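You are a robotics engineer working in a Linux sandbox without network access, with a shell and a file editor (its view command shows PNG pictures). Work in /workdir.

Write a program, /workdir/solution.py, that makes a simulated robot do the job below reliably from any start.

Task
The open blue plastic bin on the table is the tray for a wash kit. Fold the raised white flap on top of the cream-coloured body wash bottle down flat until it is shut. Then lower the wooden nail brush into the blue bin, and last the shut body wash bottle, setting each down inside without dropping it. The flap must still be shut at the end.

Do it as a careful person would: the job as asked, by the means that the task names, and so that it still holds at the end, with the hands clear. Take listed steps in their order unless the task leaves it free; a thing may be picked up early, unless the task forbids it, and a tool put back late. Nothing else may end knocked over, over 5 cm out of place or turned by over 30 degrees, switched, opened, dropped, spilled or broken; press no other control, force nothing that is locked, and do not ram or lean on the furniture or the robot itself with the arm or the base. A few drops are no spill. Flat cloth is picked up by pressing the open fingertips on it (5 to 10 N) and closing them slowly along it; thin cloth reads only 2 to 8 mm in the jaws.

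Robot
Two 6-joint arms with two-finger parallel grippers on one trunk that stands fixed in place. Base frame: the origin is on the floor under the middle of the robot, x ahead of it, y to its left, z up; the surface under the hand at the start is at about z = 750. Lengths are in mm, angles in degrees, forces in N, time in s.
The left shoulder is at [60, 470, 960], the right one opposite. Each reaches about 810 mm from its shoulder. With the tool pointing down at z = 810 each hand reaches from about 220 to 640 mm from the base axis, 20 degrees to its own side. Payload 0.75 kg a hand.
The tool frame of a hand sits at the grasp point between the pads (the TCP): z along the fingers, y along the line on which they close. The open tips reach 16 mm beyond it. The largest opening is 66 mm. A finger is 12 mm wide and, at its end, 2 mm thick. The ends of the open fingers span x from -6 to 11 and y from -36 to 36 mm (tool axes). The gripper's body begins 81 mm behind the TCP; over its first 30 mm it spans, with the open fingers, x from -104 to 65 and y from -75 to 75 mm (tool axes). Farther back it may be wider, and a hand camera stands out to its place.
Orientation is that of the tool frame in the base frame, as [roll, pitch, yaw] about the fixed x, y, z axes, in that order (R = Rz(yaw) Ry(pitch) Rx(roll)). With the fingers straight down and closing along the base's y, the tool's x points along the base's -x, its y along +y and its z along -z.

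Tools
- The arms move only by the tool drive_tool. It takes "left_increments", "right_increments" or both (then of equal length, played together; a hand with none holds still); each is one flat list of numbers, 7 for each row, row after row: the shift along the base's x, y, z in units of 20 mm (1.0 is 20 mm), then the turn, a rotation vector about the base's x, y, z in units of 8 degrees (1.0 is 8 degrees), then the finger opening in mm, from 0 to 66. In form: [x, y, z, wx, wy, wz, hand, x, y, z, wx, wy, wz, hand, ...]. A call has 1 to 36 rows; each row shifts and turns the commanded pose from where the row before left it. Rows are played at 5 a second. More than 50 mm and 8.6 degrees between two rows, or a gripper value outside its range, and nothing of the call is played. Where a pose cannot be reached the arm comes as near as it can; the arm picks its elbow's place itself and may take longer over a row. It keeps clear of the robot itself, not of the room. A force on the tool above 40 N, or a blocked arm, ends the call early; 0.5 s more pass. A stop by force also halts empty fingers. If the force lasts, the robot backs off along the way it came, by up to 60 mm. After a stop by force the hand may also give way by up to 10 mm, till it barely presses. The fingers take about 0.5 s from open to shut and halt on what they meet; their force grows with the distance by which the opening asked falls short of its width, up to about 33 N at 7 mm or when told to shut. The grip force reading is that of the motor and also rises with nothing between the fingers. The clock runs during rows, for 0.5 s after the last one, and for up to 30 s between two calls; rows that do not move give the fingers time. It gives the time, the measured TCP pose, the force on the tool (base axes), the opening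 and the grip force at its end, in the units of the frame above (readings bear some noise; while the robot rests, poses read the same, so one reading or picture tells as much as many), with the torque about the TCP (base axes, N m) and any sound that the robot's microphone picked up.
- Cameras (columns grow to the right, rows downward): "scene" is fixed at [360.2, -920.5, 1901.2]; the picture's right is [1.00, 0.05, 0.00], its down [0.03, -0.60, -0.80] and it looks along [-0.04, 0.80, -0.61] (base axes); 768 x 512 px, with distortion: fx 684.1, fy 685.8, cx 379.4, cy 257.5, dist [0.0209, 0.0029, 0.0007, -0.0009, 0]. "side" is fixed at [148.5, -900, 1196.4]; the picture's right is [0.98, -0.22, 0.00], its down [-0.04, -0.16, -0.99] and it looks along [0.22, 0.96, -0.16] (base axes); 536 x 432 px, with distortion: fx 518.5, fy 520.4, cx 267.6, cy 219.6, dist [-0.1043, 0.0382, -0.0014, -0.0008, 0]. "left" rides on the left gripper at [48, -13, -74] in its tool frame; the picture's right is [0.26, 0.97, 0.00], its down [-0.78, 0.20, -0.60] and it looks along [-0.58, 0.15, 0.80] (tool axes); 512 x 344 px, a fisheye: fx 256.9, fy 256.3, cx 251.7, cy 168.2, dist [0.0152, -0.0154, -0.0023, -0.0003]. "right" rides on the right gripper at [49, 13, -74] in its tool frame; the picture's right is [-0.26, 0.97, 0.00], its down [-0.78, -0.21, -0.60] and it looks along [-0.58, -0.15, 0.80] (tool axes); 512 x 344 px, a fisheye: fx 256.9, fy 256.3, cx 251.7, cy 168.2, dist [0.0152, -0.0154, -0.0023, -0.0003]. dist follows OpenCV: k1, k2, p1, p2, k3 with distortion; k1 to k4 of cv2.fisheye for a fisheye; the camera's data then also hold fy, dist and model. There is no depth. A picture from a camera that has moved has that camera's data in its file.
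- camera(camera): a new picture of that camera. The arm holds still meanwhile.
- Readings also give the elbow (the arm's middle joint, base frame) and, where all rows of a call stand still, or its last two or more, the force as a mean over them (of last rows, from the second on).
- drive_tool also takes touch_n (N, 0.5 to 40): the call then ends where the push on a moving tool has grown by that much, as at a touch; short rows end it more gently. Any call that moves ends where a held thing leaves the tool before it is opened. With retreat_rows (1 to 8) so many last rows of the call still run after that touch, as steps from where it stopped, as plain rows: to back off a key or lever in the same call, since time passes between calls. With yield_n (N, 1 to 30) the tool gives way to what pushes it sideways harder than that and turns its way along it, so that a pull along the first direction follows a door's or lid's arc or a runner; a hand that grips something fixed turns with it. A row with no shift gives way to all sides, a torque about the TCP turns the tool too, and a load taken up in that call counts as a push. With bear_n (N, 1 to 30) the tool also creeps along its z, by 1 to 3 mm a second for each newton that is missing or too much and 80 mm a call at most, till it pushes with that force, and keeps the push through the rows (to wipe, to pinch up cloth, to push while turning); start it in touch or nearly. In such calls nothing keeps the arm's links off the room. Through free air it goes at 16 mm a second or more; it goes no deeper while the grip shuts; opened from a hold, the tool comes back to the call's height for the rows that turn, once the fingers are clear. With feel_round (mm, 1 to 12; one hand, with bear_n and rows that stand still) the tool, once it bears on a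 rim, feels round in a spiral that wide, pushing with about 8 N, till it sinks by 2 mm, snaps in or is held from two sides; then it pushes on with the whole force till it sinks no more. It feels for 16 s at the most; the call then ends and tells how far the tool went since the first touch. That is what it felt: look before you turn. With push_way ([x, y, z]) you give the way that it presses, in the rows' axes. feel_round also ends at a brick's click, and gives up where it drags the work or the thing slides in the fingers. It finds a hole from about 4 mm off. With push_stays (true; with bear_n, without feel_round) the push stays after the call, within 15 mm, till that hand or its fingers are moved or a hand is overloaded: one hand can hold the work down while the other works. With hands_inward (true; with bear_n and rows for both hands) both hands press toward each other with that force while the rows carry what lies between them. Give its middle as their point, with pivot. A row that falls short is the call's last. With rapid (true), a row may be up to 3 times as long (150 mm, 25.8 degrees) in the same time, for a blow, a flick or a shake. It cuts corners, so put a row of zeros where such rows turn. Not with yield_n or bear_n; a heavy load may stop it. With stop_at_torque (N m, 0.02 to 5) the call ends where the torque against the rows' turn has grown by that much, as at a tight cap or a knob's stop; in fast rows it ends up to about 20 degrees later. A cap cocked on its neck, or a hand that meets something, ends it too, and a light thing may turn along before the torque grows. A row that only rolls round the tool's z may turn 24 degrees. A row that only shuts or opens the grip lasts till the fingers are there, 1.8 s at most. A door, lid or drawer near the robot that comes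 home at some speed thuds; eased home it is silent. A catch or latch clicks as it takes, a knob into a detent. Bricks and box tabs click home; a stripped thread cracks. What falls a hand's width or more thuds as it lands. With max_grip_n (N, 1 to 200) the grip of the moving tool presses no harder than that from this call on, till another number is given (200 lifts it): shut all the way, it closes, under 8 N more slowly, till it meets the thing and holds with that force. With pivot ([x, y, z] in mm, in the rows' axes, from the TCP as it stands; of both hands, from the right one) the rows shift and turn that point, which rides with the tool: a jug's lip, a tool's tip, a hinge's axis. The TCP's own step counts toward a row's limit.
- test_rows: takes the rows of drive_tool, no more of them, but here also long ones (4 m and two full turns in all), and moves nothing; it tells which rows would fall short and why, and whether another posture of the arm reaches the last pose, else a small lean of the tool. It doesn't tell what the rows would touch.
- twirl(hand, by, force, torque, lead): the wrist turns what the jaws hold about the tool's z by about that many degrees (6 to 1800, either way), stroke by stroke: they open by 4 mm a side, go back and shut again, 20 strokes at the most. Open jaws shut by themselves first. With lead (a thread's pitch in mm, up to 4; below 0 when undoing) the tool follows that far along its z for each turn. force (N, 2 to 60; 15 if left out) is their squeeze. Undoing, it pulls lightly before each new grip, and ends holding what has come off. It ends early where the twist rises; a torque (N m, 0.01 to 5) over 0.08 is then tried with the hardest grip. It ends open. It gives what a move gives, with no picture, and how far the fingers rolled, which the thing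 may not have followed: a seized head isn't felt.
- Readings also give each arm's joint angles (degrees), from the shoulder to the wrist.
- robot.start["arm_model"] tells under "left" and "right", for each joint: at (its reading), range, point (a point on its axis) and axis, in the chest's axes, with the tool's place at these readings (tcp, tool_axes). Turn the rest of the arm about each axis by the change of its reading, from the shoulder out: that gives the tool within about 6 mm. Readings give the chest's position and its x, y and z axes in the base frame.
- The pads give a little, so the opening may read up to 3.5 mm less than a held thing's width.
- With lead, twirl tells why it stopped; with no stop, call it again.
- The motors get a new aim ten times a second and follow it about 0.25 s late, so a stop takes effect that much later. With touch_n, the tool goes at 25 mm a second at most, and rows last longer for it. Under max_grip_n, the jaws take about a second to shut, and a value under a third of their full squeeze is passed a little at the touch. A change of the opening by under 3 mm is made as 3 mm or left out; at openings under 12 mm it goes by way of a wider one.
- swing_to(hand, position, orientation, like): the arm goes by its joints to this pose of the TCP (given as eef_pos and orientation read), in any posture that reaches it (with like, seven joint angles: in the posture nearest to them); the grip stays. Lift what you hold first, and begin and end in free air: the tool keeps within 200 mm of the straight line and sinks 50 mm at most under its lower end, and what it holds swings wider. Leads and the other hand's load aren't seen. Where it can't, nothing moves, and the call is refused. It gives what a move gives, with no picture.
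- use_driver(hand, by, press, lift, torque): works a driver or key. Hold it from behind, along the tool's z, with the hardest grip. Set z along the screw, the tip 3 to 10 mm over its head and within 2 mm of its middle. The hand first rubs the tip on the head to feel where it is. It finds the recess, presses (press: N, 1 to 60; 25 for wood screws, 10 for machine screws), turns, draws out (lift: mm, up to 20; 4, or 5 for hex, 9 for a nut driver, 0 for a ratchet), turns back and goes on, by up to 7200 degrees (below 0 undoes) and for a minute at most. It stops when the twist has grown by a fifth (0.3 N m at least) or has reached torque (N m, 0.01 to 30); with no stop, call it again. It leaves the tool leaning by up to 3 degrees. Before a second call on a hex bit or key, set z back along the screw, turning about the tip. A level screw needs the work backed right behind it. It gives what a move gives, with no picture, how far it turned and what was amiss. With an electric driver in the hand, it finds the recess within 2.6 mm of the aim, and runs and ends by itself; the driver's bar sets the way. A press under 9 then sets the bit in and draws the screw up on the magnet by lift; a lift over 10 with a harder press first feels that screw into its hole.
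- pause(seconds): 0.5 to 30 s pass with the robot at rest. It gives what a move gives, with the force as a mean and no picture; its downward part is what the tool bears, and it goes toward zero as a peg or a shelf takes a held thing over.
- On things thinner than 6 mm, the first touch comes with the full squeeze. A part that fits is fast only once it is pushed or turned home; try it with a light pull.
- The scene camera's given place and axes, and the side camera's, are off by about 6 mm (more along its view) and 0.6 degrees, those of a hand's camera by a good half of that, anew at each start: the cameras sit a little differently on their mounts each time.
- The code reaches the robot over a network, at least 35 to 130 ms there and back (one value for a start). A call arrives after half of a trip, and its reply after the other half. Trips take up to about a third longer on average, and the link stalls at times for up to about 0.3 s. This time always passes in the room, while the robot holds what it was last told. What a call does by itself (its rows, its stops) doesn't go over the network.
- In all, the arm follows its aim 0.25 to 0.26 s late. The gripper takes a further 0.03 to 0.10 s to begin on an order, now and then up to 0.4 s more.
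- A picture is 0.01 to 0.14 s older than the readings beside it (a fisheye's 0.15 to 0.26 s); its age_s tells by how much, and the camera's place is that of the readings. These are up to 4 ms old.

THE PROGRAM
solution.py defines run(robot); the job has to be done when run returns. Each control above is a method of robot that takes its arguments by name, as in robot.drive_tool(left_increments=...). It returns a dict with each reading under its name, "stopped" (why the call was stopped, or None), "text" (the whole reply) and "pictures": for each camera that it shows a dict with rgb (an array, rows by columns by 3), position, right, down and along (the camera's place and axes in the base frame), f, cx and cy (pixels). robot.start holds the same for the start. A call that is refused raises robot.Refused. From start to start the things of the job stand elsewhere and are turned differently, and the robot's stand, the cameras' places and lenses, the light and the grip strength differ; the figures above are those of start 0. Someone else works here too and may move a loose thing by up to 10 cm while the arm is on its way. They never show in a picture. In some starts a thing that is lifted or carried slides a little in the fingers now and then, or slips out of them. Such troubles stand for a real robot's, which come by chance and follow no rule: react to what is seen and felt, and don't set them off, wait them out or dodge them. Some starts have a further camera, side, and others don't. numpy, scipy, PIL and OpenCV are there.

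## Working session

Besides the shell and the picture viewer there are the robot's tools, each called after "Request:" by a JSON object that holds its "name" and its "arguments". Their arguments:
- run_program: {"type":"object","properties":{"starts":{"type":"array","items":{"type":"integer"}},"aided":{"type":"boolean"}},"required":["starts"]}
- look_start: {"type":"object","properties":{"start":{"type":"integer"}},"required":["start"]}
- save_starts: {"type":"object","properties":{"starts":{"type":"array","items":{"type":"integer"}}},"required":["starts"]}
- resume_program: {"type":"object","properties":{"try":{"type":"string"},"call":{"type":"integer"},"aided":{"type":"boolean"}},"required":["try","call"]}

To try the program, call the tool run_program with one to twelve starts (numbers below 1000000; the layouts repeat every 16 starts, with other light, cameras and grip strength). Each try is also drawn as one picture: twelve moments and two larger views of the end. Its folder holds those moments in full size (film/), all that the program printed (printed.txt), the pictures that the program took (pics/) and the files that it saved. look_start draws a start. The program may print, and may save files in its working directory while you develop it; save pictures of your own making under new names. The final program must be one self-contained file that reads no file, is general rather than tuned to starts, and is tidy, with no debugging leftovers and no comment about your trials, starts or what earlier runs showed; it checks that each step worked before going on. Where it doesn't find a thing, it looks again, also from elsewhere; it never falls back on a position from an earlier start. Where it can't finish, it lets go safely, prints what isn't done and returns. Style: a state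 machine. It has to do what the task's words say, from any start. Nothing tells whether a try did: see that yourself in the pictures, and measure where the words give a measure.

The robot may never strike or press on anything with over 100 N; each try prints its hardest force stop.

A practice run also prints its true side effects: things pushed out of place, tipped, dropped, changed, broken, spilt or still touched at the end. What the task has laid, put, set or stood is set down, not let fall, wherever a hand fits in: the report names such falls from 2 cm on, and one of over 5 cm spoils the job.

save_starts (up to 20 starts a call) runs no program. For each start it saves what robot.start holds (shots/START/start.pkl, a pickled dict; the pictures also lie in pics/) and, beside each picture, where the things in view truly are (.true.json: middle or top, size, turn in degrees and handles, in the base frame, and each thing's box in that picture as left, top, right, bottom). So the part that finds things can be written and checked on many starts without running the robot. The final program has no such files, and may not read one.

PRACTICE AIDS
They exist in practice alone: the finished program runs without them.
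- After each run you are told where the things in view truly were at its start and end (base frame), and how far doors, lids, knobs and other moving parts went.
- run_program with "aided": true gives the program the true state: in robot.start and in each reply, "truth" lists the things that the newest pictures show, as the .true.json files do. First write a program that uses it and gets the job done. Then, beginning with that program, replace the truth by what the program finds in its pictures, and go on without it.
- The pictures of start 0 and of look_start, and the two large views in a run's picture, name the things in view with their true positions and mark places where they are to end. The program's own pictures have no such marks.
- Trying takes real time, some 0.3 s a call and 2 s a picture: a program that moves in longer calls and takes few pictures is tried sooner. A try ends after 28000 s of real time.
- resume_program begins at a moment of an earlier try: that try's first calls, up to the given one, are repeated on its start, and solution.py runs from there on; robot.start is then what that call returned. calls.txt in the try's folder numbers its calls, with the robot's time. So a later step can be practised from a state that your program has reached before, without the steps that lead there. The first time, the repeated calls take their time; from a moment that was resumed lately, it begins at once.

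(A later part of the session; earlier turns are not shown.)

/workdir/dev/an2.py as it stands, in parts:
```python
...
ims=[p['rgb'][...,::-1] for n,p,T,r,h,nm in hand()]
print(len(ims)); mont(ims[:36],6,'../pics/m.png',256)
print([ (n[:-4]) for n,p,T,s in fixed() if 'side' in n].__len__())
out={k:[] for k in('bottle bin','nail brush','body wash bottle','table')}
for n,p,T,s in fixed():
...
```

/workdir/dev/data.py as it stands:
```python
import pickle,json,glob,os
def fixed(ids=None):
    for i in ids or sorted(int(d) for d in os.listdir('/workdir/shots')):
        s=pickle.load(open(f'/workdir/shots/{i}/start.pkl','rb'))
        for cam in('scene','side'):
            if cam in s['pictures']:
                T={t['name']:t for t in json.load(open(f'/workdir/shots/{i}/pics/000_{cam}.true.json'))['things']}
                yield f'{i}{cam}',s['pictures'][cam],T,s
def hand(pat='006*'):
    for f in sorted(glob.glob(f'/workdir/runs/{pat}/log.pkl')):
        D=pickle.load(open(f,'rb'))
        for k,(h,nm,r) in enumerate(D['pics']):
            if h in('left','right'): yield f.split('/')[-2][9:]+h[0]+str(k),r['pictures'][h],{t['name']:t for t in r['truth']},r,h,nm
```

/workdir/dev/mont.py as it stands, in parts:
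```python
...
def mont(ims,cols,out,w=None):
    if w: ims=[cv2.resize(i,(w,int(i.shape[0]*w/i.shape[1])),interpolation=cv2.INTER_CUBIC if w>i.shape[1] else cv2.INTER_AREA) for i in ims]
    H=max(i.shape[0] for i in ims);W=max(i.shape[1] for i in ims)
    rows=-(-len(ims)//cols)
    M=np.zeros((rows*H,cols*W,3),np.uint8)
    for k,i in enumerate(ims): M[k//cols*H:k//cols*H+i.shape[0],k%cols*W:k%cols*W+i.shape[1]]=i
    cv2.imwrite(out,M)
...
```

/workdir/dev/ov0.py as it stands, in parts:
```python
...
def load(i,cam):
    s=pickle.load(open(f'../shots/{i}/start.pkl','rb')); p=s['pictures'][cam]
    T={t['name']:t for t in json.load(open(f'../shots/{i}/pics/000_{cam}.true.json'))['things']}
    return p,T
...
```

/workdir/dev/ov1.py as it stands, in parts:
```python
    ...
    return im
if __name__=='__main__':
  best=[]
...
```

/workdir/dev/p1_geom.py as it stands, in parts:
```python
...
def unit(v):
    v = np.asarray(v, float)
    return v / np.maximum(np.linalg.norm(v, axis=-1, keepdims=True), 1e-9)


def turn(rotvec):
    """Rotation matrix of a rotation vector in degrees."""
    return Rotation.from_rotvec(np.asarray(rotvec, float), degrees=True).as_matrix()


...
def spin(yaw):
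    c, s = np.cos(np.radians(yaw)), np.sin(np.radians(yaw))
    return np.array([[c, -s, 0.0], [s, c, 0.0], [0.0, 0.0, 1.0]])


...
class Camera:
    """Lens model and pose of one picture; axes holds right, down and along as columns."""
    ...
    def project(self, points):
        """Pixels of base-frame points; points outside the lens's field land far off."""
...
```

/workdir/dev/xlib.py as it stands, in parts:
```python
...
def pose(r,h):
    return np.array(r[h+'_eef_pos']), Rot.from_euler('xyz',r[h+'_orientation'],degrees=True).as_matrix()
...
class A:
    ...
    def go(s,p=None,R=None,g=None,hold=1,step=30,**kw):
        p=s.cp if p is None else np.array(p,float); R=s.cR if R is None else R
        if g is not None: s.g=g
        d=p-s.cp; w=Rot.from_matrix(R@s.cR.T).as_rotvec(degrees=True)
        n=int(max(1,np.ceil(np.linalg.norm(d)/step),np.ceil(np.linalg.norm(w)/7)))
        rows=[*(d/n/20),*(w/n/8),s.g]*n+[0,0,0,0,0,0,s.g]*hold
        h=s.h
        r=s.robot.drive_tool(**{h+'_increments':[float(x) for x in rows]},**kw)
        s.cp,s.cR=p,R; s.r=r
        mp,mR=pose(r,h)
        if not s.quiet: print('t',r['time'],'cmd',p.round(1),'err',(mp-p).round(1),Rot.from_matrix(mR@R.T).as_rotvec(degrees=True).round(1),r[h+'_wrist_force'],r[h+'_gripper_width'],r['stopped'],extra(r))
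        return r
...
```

View /workdir/pics/m.png

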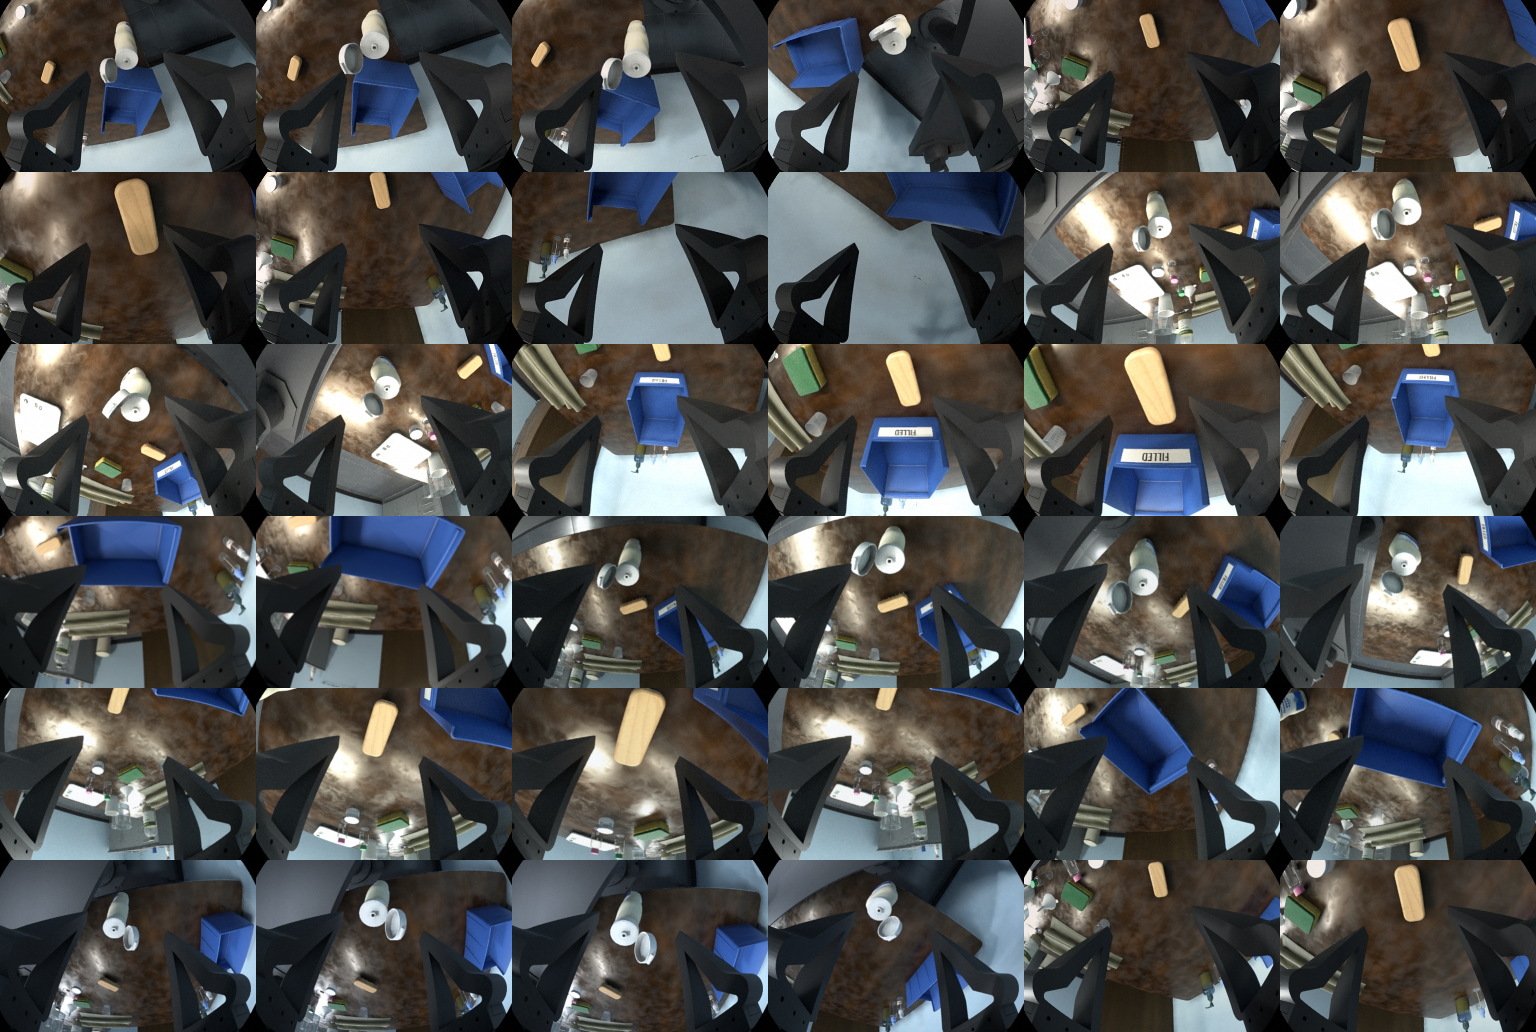

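```bash
cd /workdir/dev; cat > p2_models.py <<'EOF'


# ---------------------------------------------------------------- shapes of the things

TABLE_Z = 750.0

# Half width and half thickness of the bottle's body by height.
BOTTLE_PROFILE = [(0, 31, 18), (5, 34, 21), (22, 34, 21), (60, 30, 19), (95, 33.5, 20.5),
                  (120, 34, 21), (138, 27, 19), (157, 17, 17)]
BOTTLE_POWER = 2.5
CAP_RADIUS, CAP_BOTTOM, CAP_TOP = 19.0, 157.0, 175.0
HINGE = np.array([0.0, 19.0, 177.0])
FLAP_RADIUS, FLAP_LOW, FLAP_THICKNESS, FLAP_TAB = 19.0, 0.0, 10.0, 23.0
BRUSH = dict(a=47.5, b=18.0, r=12.0, lo=14.0, hi=34.0, e=4.0)
BIN = dict(a=74.0, b=116.5, a0=72.0, b0=114.0, h=125.0, low=65.0, lip=12.0, r=5.0, wall=3.0)


def oval(half_x, half_y, z, power=2.0, count=28):
    t = np.linspace(0, 2 * np.pi, count, endpoint=False)
    c, s = np.cos(t), np.sin(t)
    return np.column_stack([half_x * np.sign(c) * np.abs(c) ** (2 / power),
                            half_y * np.sign(s) * np.abs(s) ** (2 / power), np.full(count, float(z))])


def rounded_rectangle(half_x, half_y, radius, z):
    return np.array([[sx * (half_x - radius + radius * np.cos(t)), sy * (half_y - radius + radius * np.sin(t)), z]
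                     for sx in (-1, 1) for sy in (-1, 1) for t in np.linspace(0, np.pi / 2, 5)])


def block(xs, ys, zs):
    return np.array([[x, y, z] for x in xs for y in ys for z in zs], float)


def swing_flap(points, angle):
    """Points of the shut flap, in the bottle's frame, once it stands open by the angle."""
    return (np.asarray(points, float) - HINGE) @ turn([-angle, 0, 0]).T + HINGE


def bottle_parts(flap):
    rings = [oval(a, b, z, 2.0 if a == b else BOTTLE_POWER) for z, a, b in BOTTLE_PROFILE]
    parts = [np.vstack(pair) for pair in zip(rings, rings[1:])]
    parts.append(np.vstack([oval(CAP_RADIUS, CAP_RADIUS, z) for z in (CAP_BOTTOM, CAP_TOP)]))
    lid = np.vstack([oval(FLAP_RADIUS, FLAP_RADIUS, HINGE[2] + dz) for dz in (FLAP_LOW, FLAP_THICKNESS)])
    return parts + [swing_flap(lid, flap)]


def brush_parts():
    B = BRUSH
    return [np.vstack([rounded_rectangle(B['a'] - inset, B['b'] - inset, B['r'] - inset, z)
                       for inset, z in ((B['e'] / 2, B['lo']), (0, B['lo'] + B['e'] / 2), (0, B['hi'] - B['e']), (0.3 * B['e'], B['hi'] - 0.3 * B['e']), (B['e'], B['hi']))])]


def bin_parts():
    B = BIN
    def ring(z):
        k = z / B['h']
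        return rounded_rectangle(B['a0'] + k * (B['a'] - B['a0']), B['b0'] + k * (B['b'] - B['b0']), B['r'], z)
    shell = np.vstack([ring(0), ring(B['h'])])
    parts = [np.vstack([ring(0), ring(B['low'])]), shell[shell[:, 1] > 0], shell[shell[:, 0] > 0], shell[shell[:, 0] < 0]]
    for side in (-1, 1):
        parts.append(block((side * (B['a'] - B['lip']), side * (B['a'] - B['r'])), (1 - B['b'], 4 - B['b']), (B['low'], B['h'])))
    return parts


def finger_hulls(opening):
    """The two fingers as convex point sets in the tool frame."""
    hulls = []
    for side in (-1, 1):
        slices = [block(xs, (side * (opening / 2 + inner), side * (opening / 2 + outer)), (z,))
                  for z, xs, inner, outer in ((16, (-5, 9), 0, 3), (-45, (-27, 30), 2, 29),
                                              (-60, (-31, 33), 3, 30), (-78, (-22, 22), 5, 28))]
        hulls.append(np.vstack(slices))
    return hulls
EOF
cat > p3_fit.py <<'EOF'


# ---------------------------------------------------------------- fitting shapes to pictures

def ramp(value, zero, one):
    return np.clip((value - zero) / (one - zero), 0.0, 1.0)


def colour_match(image, name):
    """How well each pixel's colour suits the named thing, from 0 to 1."""
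    logs = np.log(image + 8)
    red, blue, light = logs[..., 0] - logs[..., 1], logs[..., 2] - logs[..., 1], image[..., 1]
    if name == "bin":
        return ramp(blue, 0.18, 0.38) * ramp(red, -0.05, -0.2)
    if name == "brush":
        return ramp(red, -0.04, 0.03) * ramp(red, 0.45, 0.33) * ramp(blue, -0.1, -0.22) * ramp(light, 50, 100)
    return (ramp(red, -0.3, -0.17) * ramp(red, 0.19, 0.09) * ramp(blue, -0.42, -0.28)
            * ramp(blue, 0.3, 0.16) * ramp(light, 35, 85))


def sample(image, pixels):
    """Interpolated values of an image at a 2-D array of pixel positions."""
    pixels = pixels.astype(np.float32)
    return cv2.remap(image, pixels[..., 0], pixels[..., 1], cv2.INTER_LINEAR, borderMode=cv2.BORDER_CONSTANT)


def outline(parts, eye, count):
    """Points on the silhouette of a union of convex parts, and their outward directions."""
    ahead = unit(np.mean([unit(part - eye).mean(0) for part in parts], 0))
    across = unit(np.cross(ahead, np.eye(3)[np.argmin(np.abs(ahead))]))
    frame = np.column_stack([across, np.cross(ahead, across), ahead])

    def flat(points):
        local = unit(points - eye) @ frame
        return local[:, :2] / np.maximum(local[:, 2:], 0.05)

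    loops = []
    for part in parts:
        loop = part[cv2.convexHull((flat(part) * 1000).astype(np.float32), returnPoints=False)[:, 0]]
        loop = np.vstack([loop, loop[:1]])
        loops.append((loop, flat(loop), np.linalg.norm(np.diff(unit(loop - eye), axis=0), axis=1)))
    rays = unit(np.vstack(parts) - eye)
    step = 2.8 * np.linalg.norm(np.ptp(rays, axis=0)) / count
    points, normals = [], []
    for loop, _, lengths in loops:
        ends = np.r_[0, np.cumsum(lengths)]
        along = np.arange(step / 2, ends[-1], step)
        k = np.searchsorted(ends, along) - 1
        edge = loop[k + 1] - loop[k]
        here = loop[k] + edge * ((along - ends[k]) / lengths[k])[:, None]
        points.append(here)
        normals.append(unit(np.cross(edge, here - eye)))
    points, normals = np.vstack(points), np.vstack(normals)
    beyond = flat(points + 0.3 * normals)
    keep = np.ones(len(points), bool)
    for _, corners, _ in loops:
        edge = np.diff(corners, axis=0)
        gap = beyond[:, None] - corners[:-1]
        keep &= (edge[:, 0] * gap[..., 1] - edge[:, 1] * gap[..., 0] < 0).any(1)
    return points[keep], normals[keep]


class View(Camera):
    """A picture with its camera. For a hand's camera, tool is that hand's pose as read."""

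    def __init__(self, picture, tool=None, opening=0.0):
        super().__init__(picture)
        self.image = cv2.GaussianBlur(np.asarray(picture["rgb"], np.float32), (0, 0), 0.8)
        self.clear = np.ones(self.image.shape[:2], np.float32)
        self.clear[:2] = self.clear[-2:] = self.clear[:, :2] = self.clear[:, -2:] = 0
        self.tool = tool
        self.pivot = self.position if tool is None else tool[0]
        self.matches = {}
        if self.fisheye:
            rows, columns = np.indices(self.clear.shape)
            self.clear[np.hypot(columns - self.centre[0], rows - self.centre[1]) > 1.02 * self.focal[0]] = 0
        if tool is not None:
            self.hide([hull @ tool[1].T + tool[0] for hull in finger_hulls(opening)], 4)

    def silhouette(self, parts):
        mask = np.zeros(self.clear.shape, np.uint8)
        for part in parts:
            cv2.fillConvexPoly(mask, cv2.convexHull(np.round(self.project(part)).astype(np.int32)), 1)
        return mask

    def hide(self, parts, margin):
        """Mark the pixels covered by these parts as telling nothing."""
        grown = cv2.dilate(self.silhouette(parts), np.ones((2 * margin + 1,) * 2, np.uint8))
        self.clear[grown > 0] = 0

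    def match(self, name):
        if name not in self.matches:
            self.matches[name] = colour_match(self.image, name).astype(np.float32)
        return self.matches[name]

    def edges(self, name, pixels, normals, reach):
        """Offset along each normal to the likeliest border of the thing, its evidence, and whether it is in view."""
        offsets = np.arange(-reach - 5, reach + 6.0)
        lines = pixels[:, None] + offsets[:, None] * normals[:, None]
        sideways = normals[:, None, ::-1] * [1, -1]
        colours = sum(sample(self.image, lines + k * sideways) for k in (-1, 0, 1)) / 3
        match, clear = sample(self.match(name), lines), sample(self.clear, lines)

        def at(array, shift):
            return array[:, 5 + shift:len(offsets) - 5 + shift]

        def step(shift):
            return np.linalg.norm(at(colours, shift - 1) - at(colours, shift + 1), axis=-1)

        before, strength, after = step(-1), step(0), step(1)
        inside = np.maximum(at(match, -2), (at(match, -3) + at(match, -5)) / 2)
        outside = (at(match, 3) + at(match, 4)) / 2
        evidence = (strength >= before) * (strength > after) * strength / (strength + 18)
        evidence = evidence * (0.1 + 0.9 * inside) * (1 - 0.4 * outside) * (at(clear, -3) * at(clear, 3) > 0.9)
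        offsets = offsets[5:-5]
        best = np.argmax(evidence / (1 + (offsets / reach) ** 2), axis=1)
        pick = np.arange(len(best)), best
        fraction = 0.5 * (after - before)[pick] / np.maximum((2 * strength - before - after)[pick], 1e-3)
        seen = clear[:, reach + 2] * clear[:, reach + 8] > 0.9
        return offsets[best] + np.clip(fraction, -0.5, 0.5), evidence[pick] * seen, seen
EOF
cat > calib.py <<'EOF'
import sys
exec(open('p1_geom.py').read()+open('p2_models.py').read()+open('p3_fit.py').read())
from data import *; from xlib import pose; from mont import mont
np.set_printoptions(suppress=True,precision=2,linewidth=200)
NM={'bin':'bottle bin','brush':'nail brush','bottle':'body wash bottle'}
def parts(n): return {'bin':bin_parts,'brush':brush_parts,'bottle':lambda:bottle_parts(110)}[n]()
def world(n,T): t=T[NM[n]]; return [p@spin(t['yaw']).T+[*t['centre'][:2],750] for p in parts(n)]
def moved(v,x):
    v.axes=turn(x[3:6])@v.axes0; v.position=v.pivot+turn(x[3:6])@(v.pos0-v.pivot)+x[:3]
def contour(v,T,names):
    P=[];N=[];K=[]
    for n in names:
        p,m=outline(world(n,T),v.position,160); P.append(p);N.append(m);K+=[n]*len(p)
    return np.vstack(P),np.vstack(N),np.array(K)
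def measure(v,P,N,K,reach):
    q=v.project(P); n=unit(v.project(P+N*.5)-q); off=np.zeros(len(P));w=off.copy()
    for k in set(K):
        m=K==k; off[m],w[m],_=v.edges(k,q[m],n[m],reach)
    return q,n,off,w
def solve(v,T,x0=np.zeros(6),reaches=(16,16,12,8,6,4,3,3,2)):
    x=x0.copy(); names=[n for n in NM if NM[n] in T and 'box' in T[NM[n]]]
    sig=np.array([8,8,8,4,4,4.]) if v.tool is not None else np.array([6,6,6,.6,.6,.6])
    for reach in reaches:
        moved(v,x); P,N,K=contour(v,T,names); q,n,off,w=measure(v,P,N,K,reach); Jm=[]
        for j in range(6):
            d=np.zeros(6);d[j]=.01; moved(v,x+d); Jm.append(((v.project(P)-q)*n).sum(1)/.01)
        Jm=np.array(Jm).T; d=np.zeros(6)
        for it in range(4):
            r=off-Jm@d; W=w/(1+(r/(reach*.35))**2)**2/(1+(reach/3)**2)
            d=np.linalg.solve(Jm.T@(Jm*W[:,None])+np.diag(1/sig**2),Jm.T@(W*off)-x/sig**2)
        x+=d
    moved(v,x); P,N,K=contour(v,T,names); q,n,off,w=measure(v,P,N,K,2)
    return x,(w*np.exp(-off**2/2)).sum()/max(1,(w>0).sum()),(q,n,off,w,P,K)
def mk(p,r=None,h=None):
    v=View(p) if r is None else View(p,pose(r,h),r[h+'_gripper_width']); v.axes0=v.axes;v.pos0=v.position; return v
def allviews():
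    V=[(n,mk(p),T) for n,p,T,s in fixed(list(range(1,40)))]
    return V+[(n,mk(p,r,h),T) for n,p,T,r,h,nm in hand()]
if __name__=='__main__':
    ims=[];X={}
    rng=np.random.default_rng(0)
    for n,v,T in allviews():
        starts=[np.zeros(6)]+([np.r_[0,0,0,rng.normal(size=3)*3] for k in range(8)] if v.tool is not None else [])
        x,s,(q,nn,off,w,P,K)=max((solve(v,T,x0) for x0 in starts),key=lambda t:(t[2][3]*np.exp(-t[2][2]**2/2)).sum()); X[n]=x
        if v.tool is not None:
            print(n,x,round(s,2),'tool',v.tool[0].round(),'in tool axes',v.tool[1].T@x[3:])
            im=cv2.resize((v.image[...,::-1]*(0.6+0.4*v.clear[...,None])).astype(np.uint8),None,fx=1.5,fy=1.5)
            for a in q: cv2.circle(im,tuple(int(c) for c in (a+.5)*1.5),1,(0,0,255),-1)
            ims.append(im)
    pickle.dump(X,open('X.pkl','wb')); mont([ims[i] for i in(1,6,11,18,22,28)],2,'../pics/m.png')
    F=np.array([x for n,x in X.items() if 's' in n]);print(F.mean(0),F.std(0))
EOF
time python3 calib.py
```

```text
Traceback (most recent call last):
  File "/workdir/dev/calib.py", line 42, in <module>
    for n,v,T in allviews():
                 ~~~~~~~~^^
  File "/workdir/dev/calib.py", line 38, in allviews
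    return V+[(n,mk(p,r,h),T) for n,p,T,r,h,nm in hand()]
                 ~~^^^^^^^
  File "/workdir/dev/calib.py", line 35, in mk
    v=View(p) if r is None else View(p,pose(r,h),r[h+'_gripper_width']); v.axes0=v.axes;v.pos0=v.position; return v
                                       ~~~~^^^^^
  File "/workdir/dev/xlib.py", line 5, in pose
    return np.array(r[h+'_eef_pos']), Rot.from_euler('xyz',r[h+'_orientation'],degrees=True).as_matrix()
                    ~^^^^^^^^^^^^^^
KeyError: 'right_eef_pos'

real	0m1.927s
user	0m0.855s
sys	0m0.664s
```

View /workdir/pics/m.png

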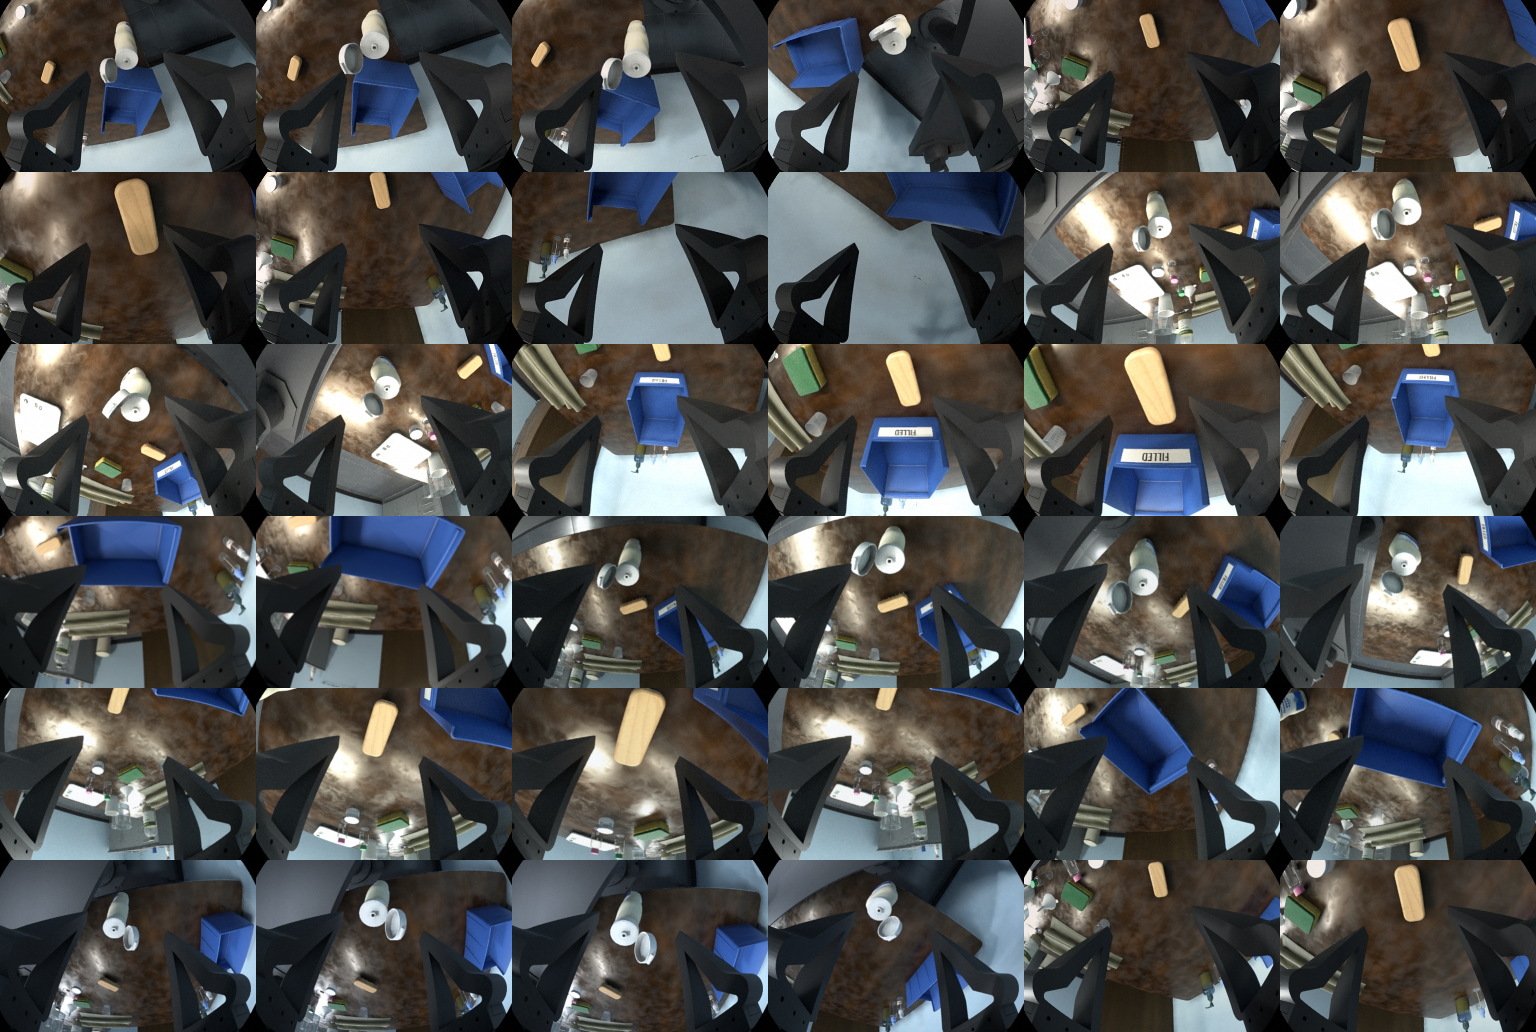

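```bash
cd /workdir/dev; python3 - <<'EOF'
s=open('data.py').read()
s=s.replace("""            if h in('left','right'): yield""","""            if h in('left','right'):
                import numpy as np
                cp=r['pictures'][h]['position']; 
                def dd(L):
                    from xlib import pose
                    p,R=pose(L[2],h); return np.linalg.norm(R.T@(cp-p)-[48,-13 if h=='left' else 13,-74])
                r={**min(D['log'][h],key=dd)[2],**r}
                yield""")
open('data.py','w').write(s)
EOF
time python3 calib.py; python3 - <<'EOF'
import sys; sys.path.insert(0,'/workdir/dev')
from data import *; from xlib import *; from p1_geom import *
for i in range(0,12):
    s=pickle.load(open(f'/workdir/shots/{i}/start.pkl','rb')); o=[]
    for h in('left','right'):
        p,R=pose(s,h); c=Camera(s['pictures'][h]); o+=[(R.T@(c.position-p)).round(),(R.T@c.axes[:,2]).round(2),c.focal[0],s['pictures'][h]['rgb'].shape[:2]]
    print(*o)
EOF
```

```text
[ 48. -13. -73.] [-0.58  0.15  0.8 ] 256.9 (344, 512) [ 48.  12. -73.] [-0.58 -0.15  0.8 ] 256.9 (344, 512)
[ 48. -13. -74.] [-0.58  0.15  0.8 ] 256.9 (344, 512) [ 48.  14. -73.] [-0.58 -0.15  0.8 ] 256.9 (344, 512)
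[ 48. -13. -74.] [-0.58  0.15  0.8 ] 256.9 (344, 512) [ 49.  14. -74.] [-0.58 -0.15  0.8 ] 256.9 (344, 512)
[ 49. -13. -74.] [-0.58  0.15  0.8 ] 256.9 (344, 512) [ 49.  13. -73.] [-0.58 -0.15  0.8 ] 256.9 (344, 512)
[ 48. -13. -73.] [-0.58  0.15  0.8 ] 256.9 (344, 512) [ 48.  12. -73.] [-0.58 -0.15  0.8 ] 256.9 (344, 512)
[ 48. -13. -74.] [-0.58  0.15  0.8 ] 256.9 (344, 512) [ 48.  13. -73.] [-0.58 -0.15  0.8 ] 256.9 (344, 512)
[ 48. -13. -74.] [-0.58  0.16  0.8 ] 256.9 (344, 512) [ 48.  12. -74.] [-0.58 -0.15  0.8 ] 256.9 (344, 512)
[ 49. -13. -74.] [-0.58  0.16  0.8 ] 256.9 (344, 512) [ 48.  12. -74.] [-0.58 -0.15  0.8 ] 256.9 (344, 512)
[ 48. -13. -74.] [-0.58  0.15  0.8 ] 256.9 (344, 512) [ 48.  12. -74.] [-0.58 -0.15  0.8 ] 256.9 (344, 512)
[ 48. -13. -74.] [-0.58  0.15  0.8 ] 256.9 (344, 512) [ 48.  12. -73.] [-0.58 -0.15  0.8 ] 256.9 (344, 512)
[ 48. -13. -73.] [-0.57  0.15  0.8 ] 256.9 (344, 512) [ 48.  14. -74.] [-0.58 -0.15  0.8 ] 256.9 (344, 512)
[ 48. -13. -74.] [-0.58  0.15  0.8 ] 256.9 (344, 512) [ 48.  12. -74.] [-0.58 -0.15  0.8 ] 256.9 (344, 512)Traceback (most recent call last):
  File "/workdir/dev/calib.py", line 44, in <module>
    x,s,(q,nn,off,w,P,K)=max((solve(v,T,x0) for x0 in starts),key=lambda t:(t[2][3]*np.exp(-t[2][2]**2/2)).sum()); X[n]=x
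                         ~~~^^^^^^^^^^^^^^^^^^^^^^^^^^^^^^^^^^^^^^^^^^^^^^^^^^^^^^^^^^^^^^^^^^^^^^^^^^^^^^^^^^^^^
  File "/workdir/dev/calib.py", line 44, in <genexpr>
    x,s,(q,nn,off,w,P,K)=max((solve(v,T,x0) for x0 in starts),key=lambda t:(t[2][3]*np.exp(-t[2][2]**2/2)).sum()); X[n]=x
                              ~~~~~^^^^^^^^
  File "/workdir/dev/calib.py", line 24, in solve
    moved(v,x); P,N,K=contour(v,T,names); q,n,off,w=measure(v,P,N,K,reach); Jm=[]
                      ~~~~~~~^^^^^^^^^^^
  File "/workdir/dev/calib.py", line 14, in contour
    return np.vstack(P),np.vstack(N),np.array(K)
           ~~~~~~~~~^^^
    return _nx.concatenate(arrs, 0, dtype=dtype, casting=casting)
           ~~~~~~~~~~~~~~~^^^^^^^^^^^^^^^^^^^^^^^^^^^^^^^^^^^^^^^
ValueError: need at least one array to concatenate

real	0m10.217s
user	0m9.042s
sys	0m1.198s
```

View /workdir/pics/m.png

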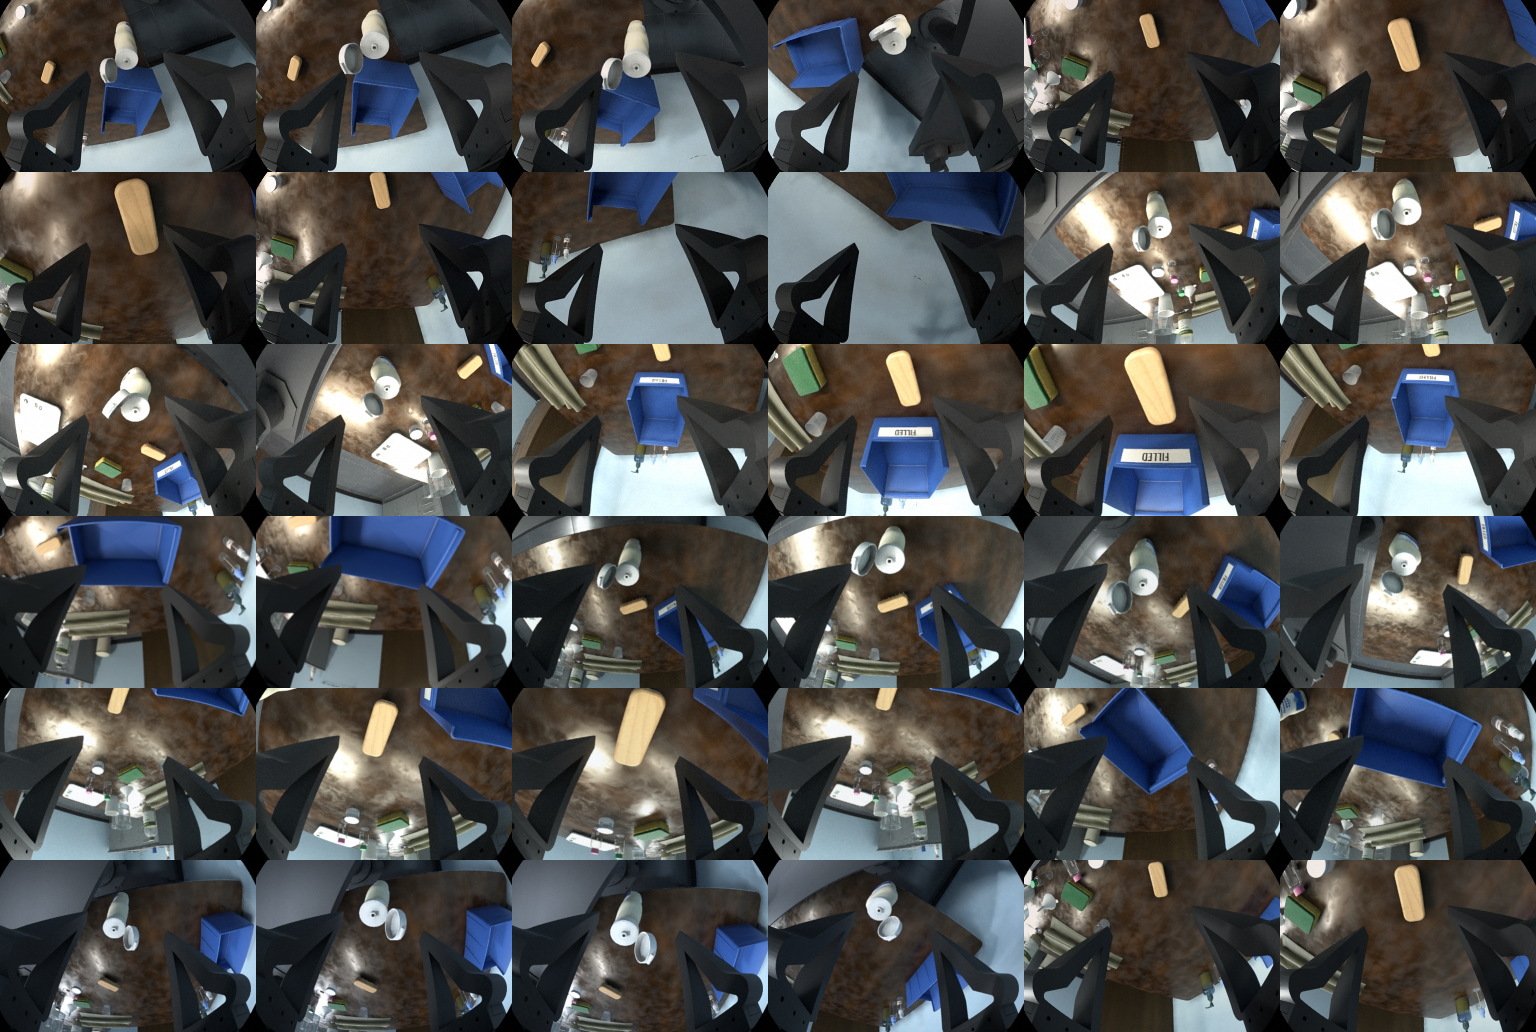

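```bash
cd /workdir/dev; sed -i "s/names=\[n for n in NM if NM\[n\] in T and 'box' in T\[NM\[n\]\]\]/names=vis(v,T)/" calib.py; sed -i "s/^def mk(/def vis(v,T): return [n for n in NM if NM[n] in T and unit(np.array(T[NM[n]]['centre'])-v.pos0)@v.axes0[:,2]>0.45]\ndef mk(/" calib.py; time python3 calib.py
```

```text
12r1 [-8.57  6.85  2.71  1.87 -1.54 -0.29] 0.58 tool [ 315. -116. 1040.] in tool axes [-0.62 -2.34  0.28]
12r2 [-8.35  7.56  2.01  1.53 -1.61 -0.13] 0.62 tool [ 345.  -91. 1010.] in tool axes [-0.29 -2.2   0.12]
12r3 [-8.23  6.2   3.42  1.71 -1.83 -0.29] 0.63 tool [ 330. -113.  997.] in tool axes [ 0.4  -2.47  0.27]
12r4 [-3.71  2.18  4.31  1.99 -1.63 -0.33] 0.7 tool [ 354. -109. 1040.] in tool axes [ 2.26 -1.25  0.28]
12r5 [-1.58 13.94  7.07 -0.64 -1.52 -0.43] 0.79 tool [ 522. -298. 1039.] in tool axes [ 0.17 -1.64  0.43]
12r6 [-2.17  6.34  6.85  1.01 -1.11 -0.54] 0.87 tool [ 531. -299.  902.] in tool axes [-1.28 -0.78  0.55]
12r7 [ 0.6   6.3  -0.06  2.02 -0.02 -0.35] 0.17 tool [ 548. -304.  839.] in tool axes [-1.94  0.57  0.34]
12r8 [ 0.11 10.86  5.22  0.19 -1.09  0.01] 0.78 tool [ 545. -245. 1017.] in tool axes [-0.51 -0.98 -0.04]
12r9 [-6.55  3.37  3.96  1.82 -0.81  0.03] 0.65 tool [ 515.  -52. 1037.] in tool axes [-0.71 -1.83  0.33]
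12r10 [-2.28  0.7   3.63  2.19 -0.51  0.66] 0.57 tool [559. -37. 996.] in tool axes [ 0.81 -2.19  0.25]
2r1 [ 0.08 -3.59 -0.46 -0.57 -1.06 -2.86] 0.62 tool [ 279. -213. 1042.] in tool axes [ 0.36 -1.15  2.86]
2r2 [ 2.12 -2.06 -3.04 -0.94 -0.38 -3.04] 0.63 tool [ 317. -219. 1016.] in tool axes [ 0.88 -0.58  3.02]
2r3 [ 0.55 -4.29 -1.97 -0.76 -0.62 -3.13] 0.69 tool [ 297. -241. 1005.] in tool axes [0.93 0.05 3.15]
2r4 [ 1.33 -1.31 -2.21 -1.13 -0.85 -3.08] 0.65 tool [ 302. -210. 1041.] in tool axes [ 0.45 -1.34  3.08]
2r5 [-0.96 -1.46  0.16 -0.43  0.32 -3.06] 0.75 tool [ 498.  -77. 1036.] in tool axes [0.64 1.22 2.78]
2r6 [-0.83 -2.06  0.72 -1.14 -0.25 -3.  ] 0.71 tool [499. -69. 901.] in tool axes [0.84 1.46 2.75]
2r7 [ 0.32 -2.55  0.54 -1.33  0.67 -3.  ] 0.77 tool [499. -50. 837.] in tool axes [-0.08  1.72  2.88]
2r8 [-1.19 -1.38 -0.89 -0.3   0.2  -2.99] 0.73 tool [ 504.  -62. 1015.] in tool axes [0.78 1.1  2.69]
2l9 [ 4.33 -0.88  1.07  3.44  0.03 -1.49] 0.51 tool [ 523.  192. 1039.] in tool axes [-2.59  1.82  2.  ]
2l10 [ 0.97 -1.84  1.2   3.89 -0.37 -1.53] 0.53 tool [ 546.  168. 1004.] in tool axes [-3.29  1.07  2.38]
4l1 [ 2.76  1.26 -4.32  0.11 -0.01  2.73] 0.63 tool [ 268.  105. 1041.] in tool axes [-0.1   0.03 -2.73]
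4l2 [ 2.2   1.29 -4.63 -0.02 -0.07  2.72] 0.65 tool [ 304.   91. 1010.] in tool axes [ 0.   -0.08 -2.72]
4l3 [ 2.61 -1.07 -4.25 -0.35 -0.08  2.82] 0.52 tool [290. 111. 998.] in tool axes [ 0.2  -0.36 -2.82]
4l4 [ 1.14 -1.11 -3.36 -0.87  0.07  2.72] 0.58 tool [ 305.  109. 1039.] in tool axes [ 0.06 -0.91 -2.71]
4l5 [-0.33 -0.79  1.79 -0.56 -0.03  2.6 ] 0.82 tool [ 481.  108. 1037.] in tool axes [-0.42 -0.25 -2.62]
4l6 [ 3.08 -2.37 -1.5  -0.02  0.59  2.81] 0.77 tool [485.  98. 900.] in tool axes [ 0.42  0.22 -2.84]
4l7 [ 2.17 -0.82 -1.38 -0.85  0.24  2.78] 0.71 tool [492.  80. 842.] in tool axes [ 0.24 -0.62 -2.84]
4l8 [ 0.24 -0.96  0.15 -0.66 -0.01  2.61] 0.82 tool [ 486.   95. 1016.] in tool axes [-0.42 -0.31 -2.64]
4l9 [-0.51 -6.04 -5.1   2.59 -0.69  2.01] 0.51 tool [ 512.  297. 1040.] in tool axes [-2.65  0.25 -2.03]
4l10 [ 0.64 -2.32 -1.46  0.02 -0.27  2.28] 0.7 tool [551. 297. 999.] in tool axes [-0.22 -0.19 -2.28]
9l1 [ 6.46 14.42  0.8   2.38  2.51 -0.9 ] 0.57 tool [ 243.   64. 1043.] in tool axes [1.69 3.03 0.85]
9l2 [ 6.79 14.17  1.99  2.26  2.55 -0.88] 0.59 tool [ 254.   28. 1011.] in tool axes [1.77 2.92 0.84]
9l3 [ 6.56 11.82  0.99  2.31  2.39 -0.86] 0.54 tool [243.  50. 999.] in tool axes [1.27 3.08 0.84]
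9l4 [ 6.93 13.2   0.35  2.25  2.23 -0.83] 0.65 tool [ 238.   36. 1043.] in tool axes [-0.8   3.08  0.79]
9r5 [ 6.16  2.37  0.24 -4.63 -4.34  2.  ] 0.88 tool [ 347. -292. 1041.] in tool axes [ 4.23 -4.74 -1.96]
9r6 [ 5.28 -1.82 -0.88 -2.09 -3.81  4.25] 0.86 tool [ 358. -292.  905.] in tool axes [ 1.7  -4.   -4.25]
9r7 [ 4.26  0.37 -1.12 -1.08 -3.43  4.88] 0.85 tool [ 378. -293.  845.] in tool axes [ 0.73 -3.53 -4.87]
9r8 [ 4.14 -3.79  0.44 -3.37 -4.65  2.12] 0.89 tool [ 359. -292. 1030.] in tool axes [ 2.98 -4.97 -1.95]
9l9 [-1.68  6.51 -8.31  2.54  2.96 -0.01] 0.7 tool [ 577.  146. 1039.] in tool axes [-0.51  3.87  0.21]
9l10 [ 1.34  6.13 -9.76  2.73  1.67 -0.43] 0.73 tool [608.  92. 997.] in tool axes [-2.98 -0.37  1.16]
[ 0.36  0.54 -1.43 -0.12  0.01 -0.01] [3.62 3.75 4.52 0.29 0.26 0.27]
real	0m35.345s
user	0m33.892s
sys	0m1.199s
```

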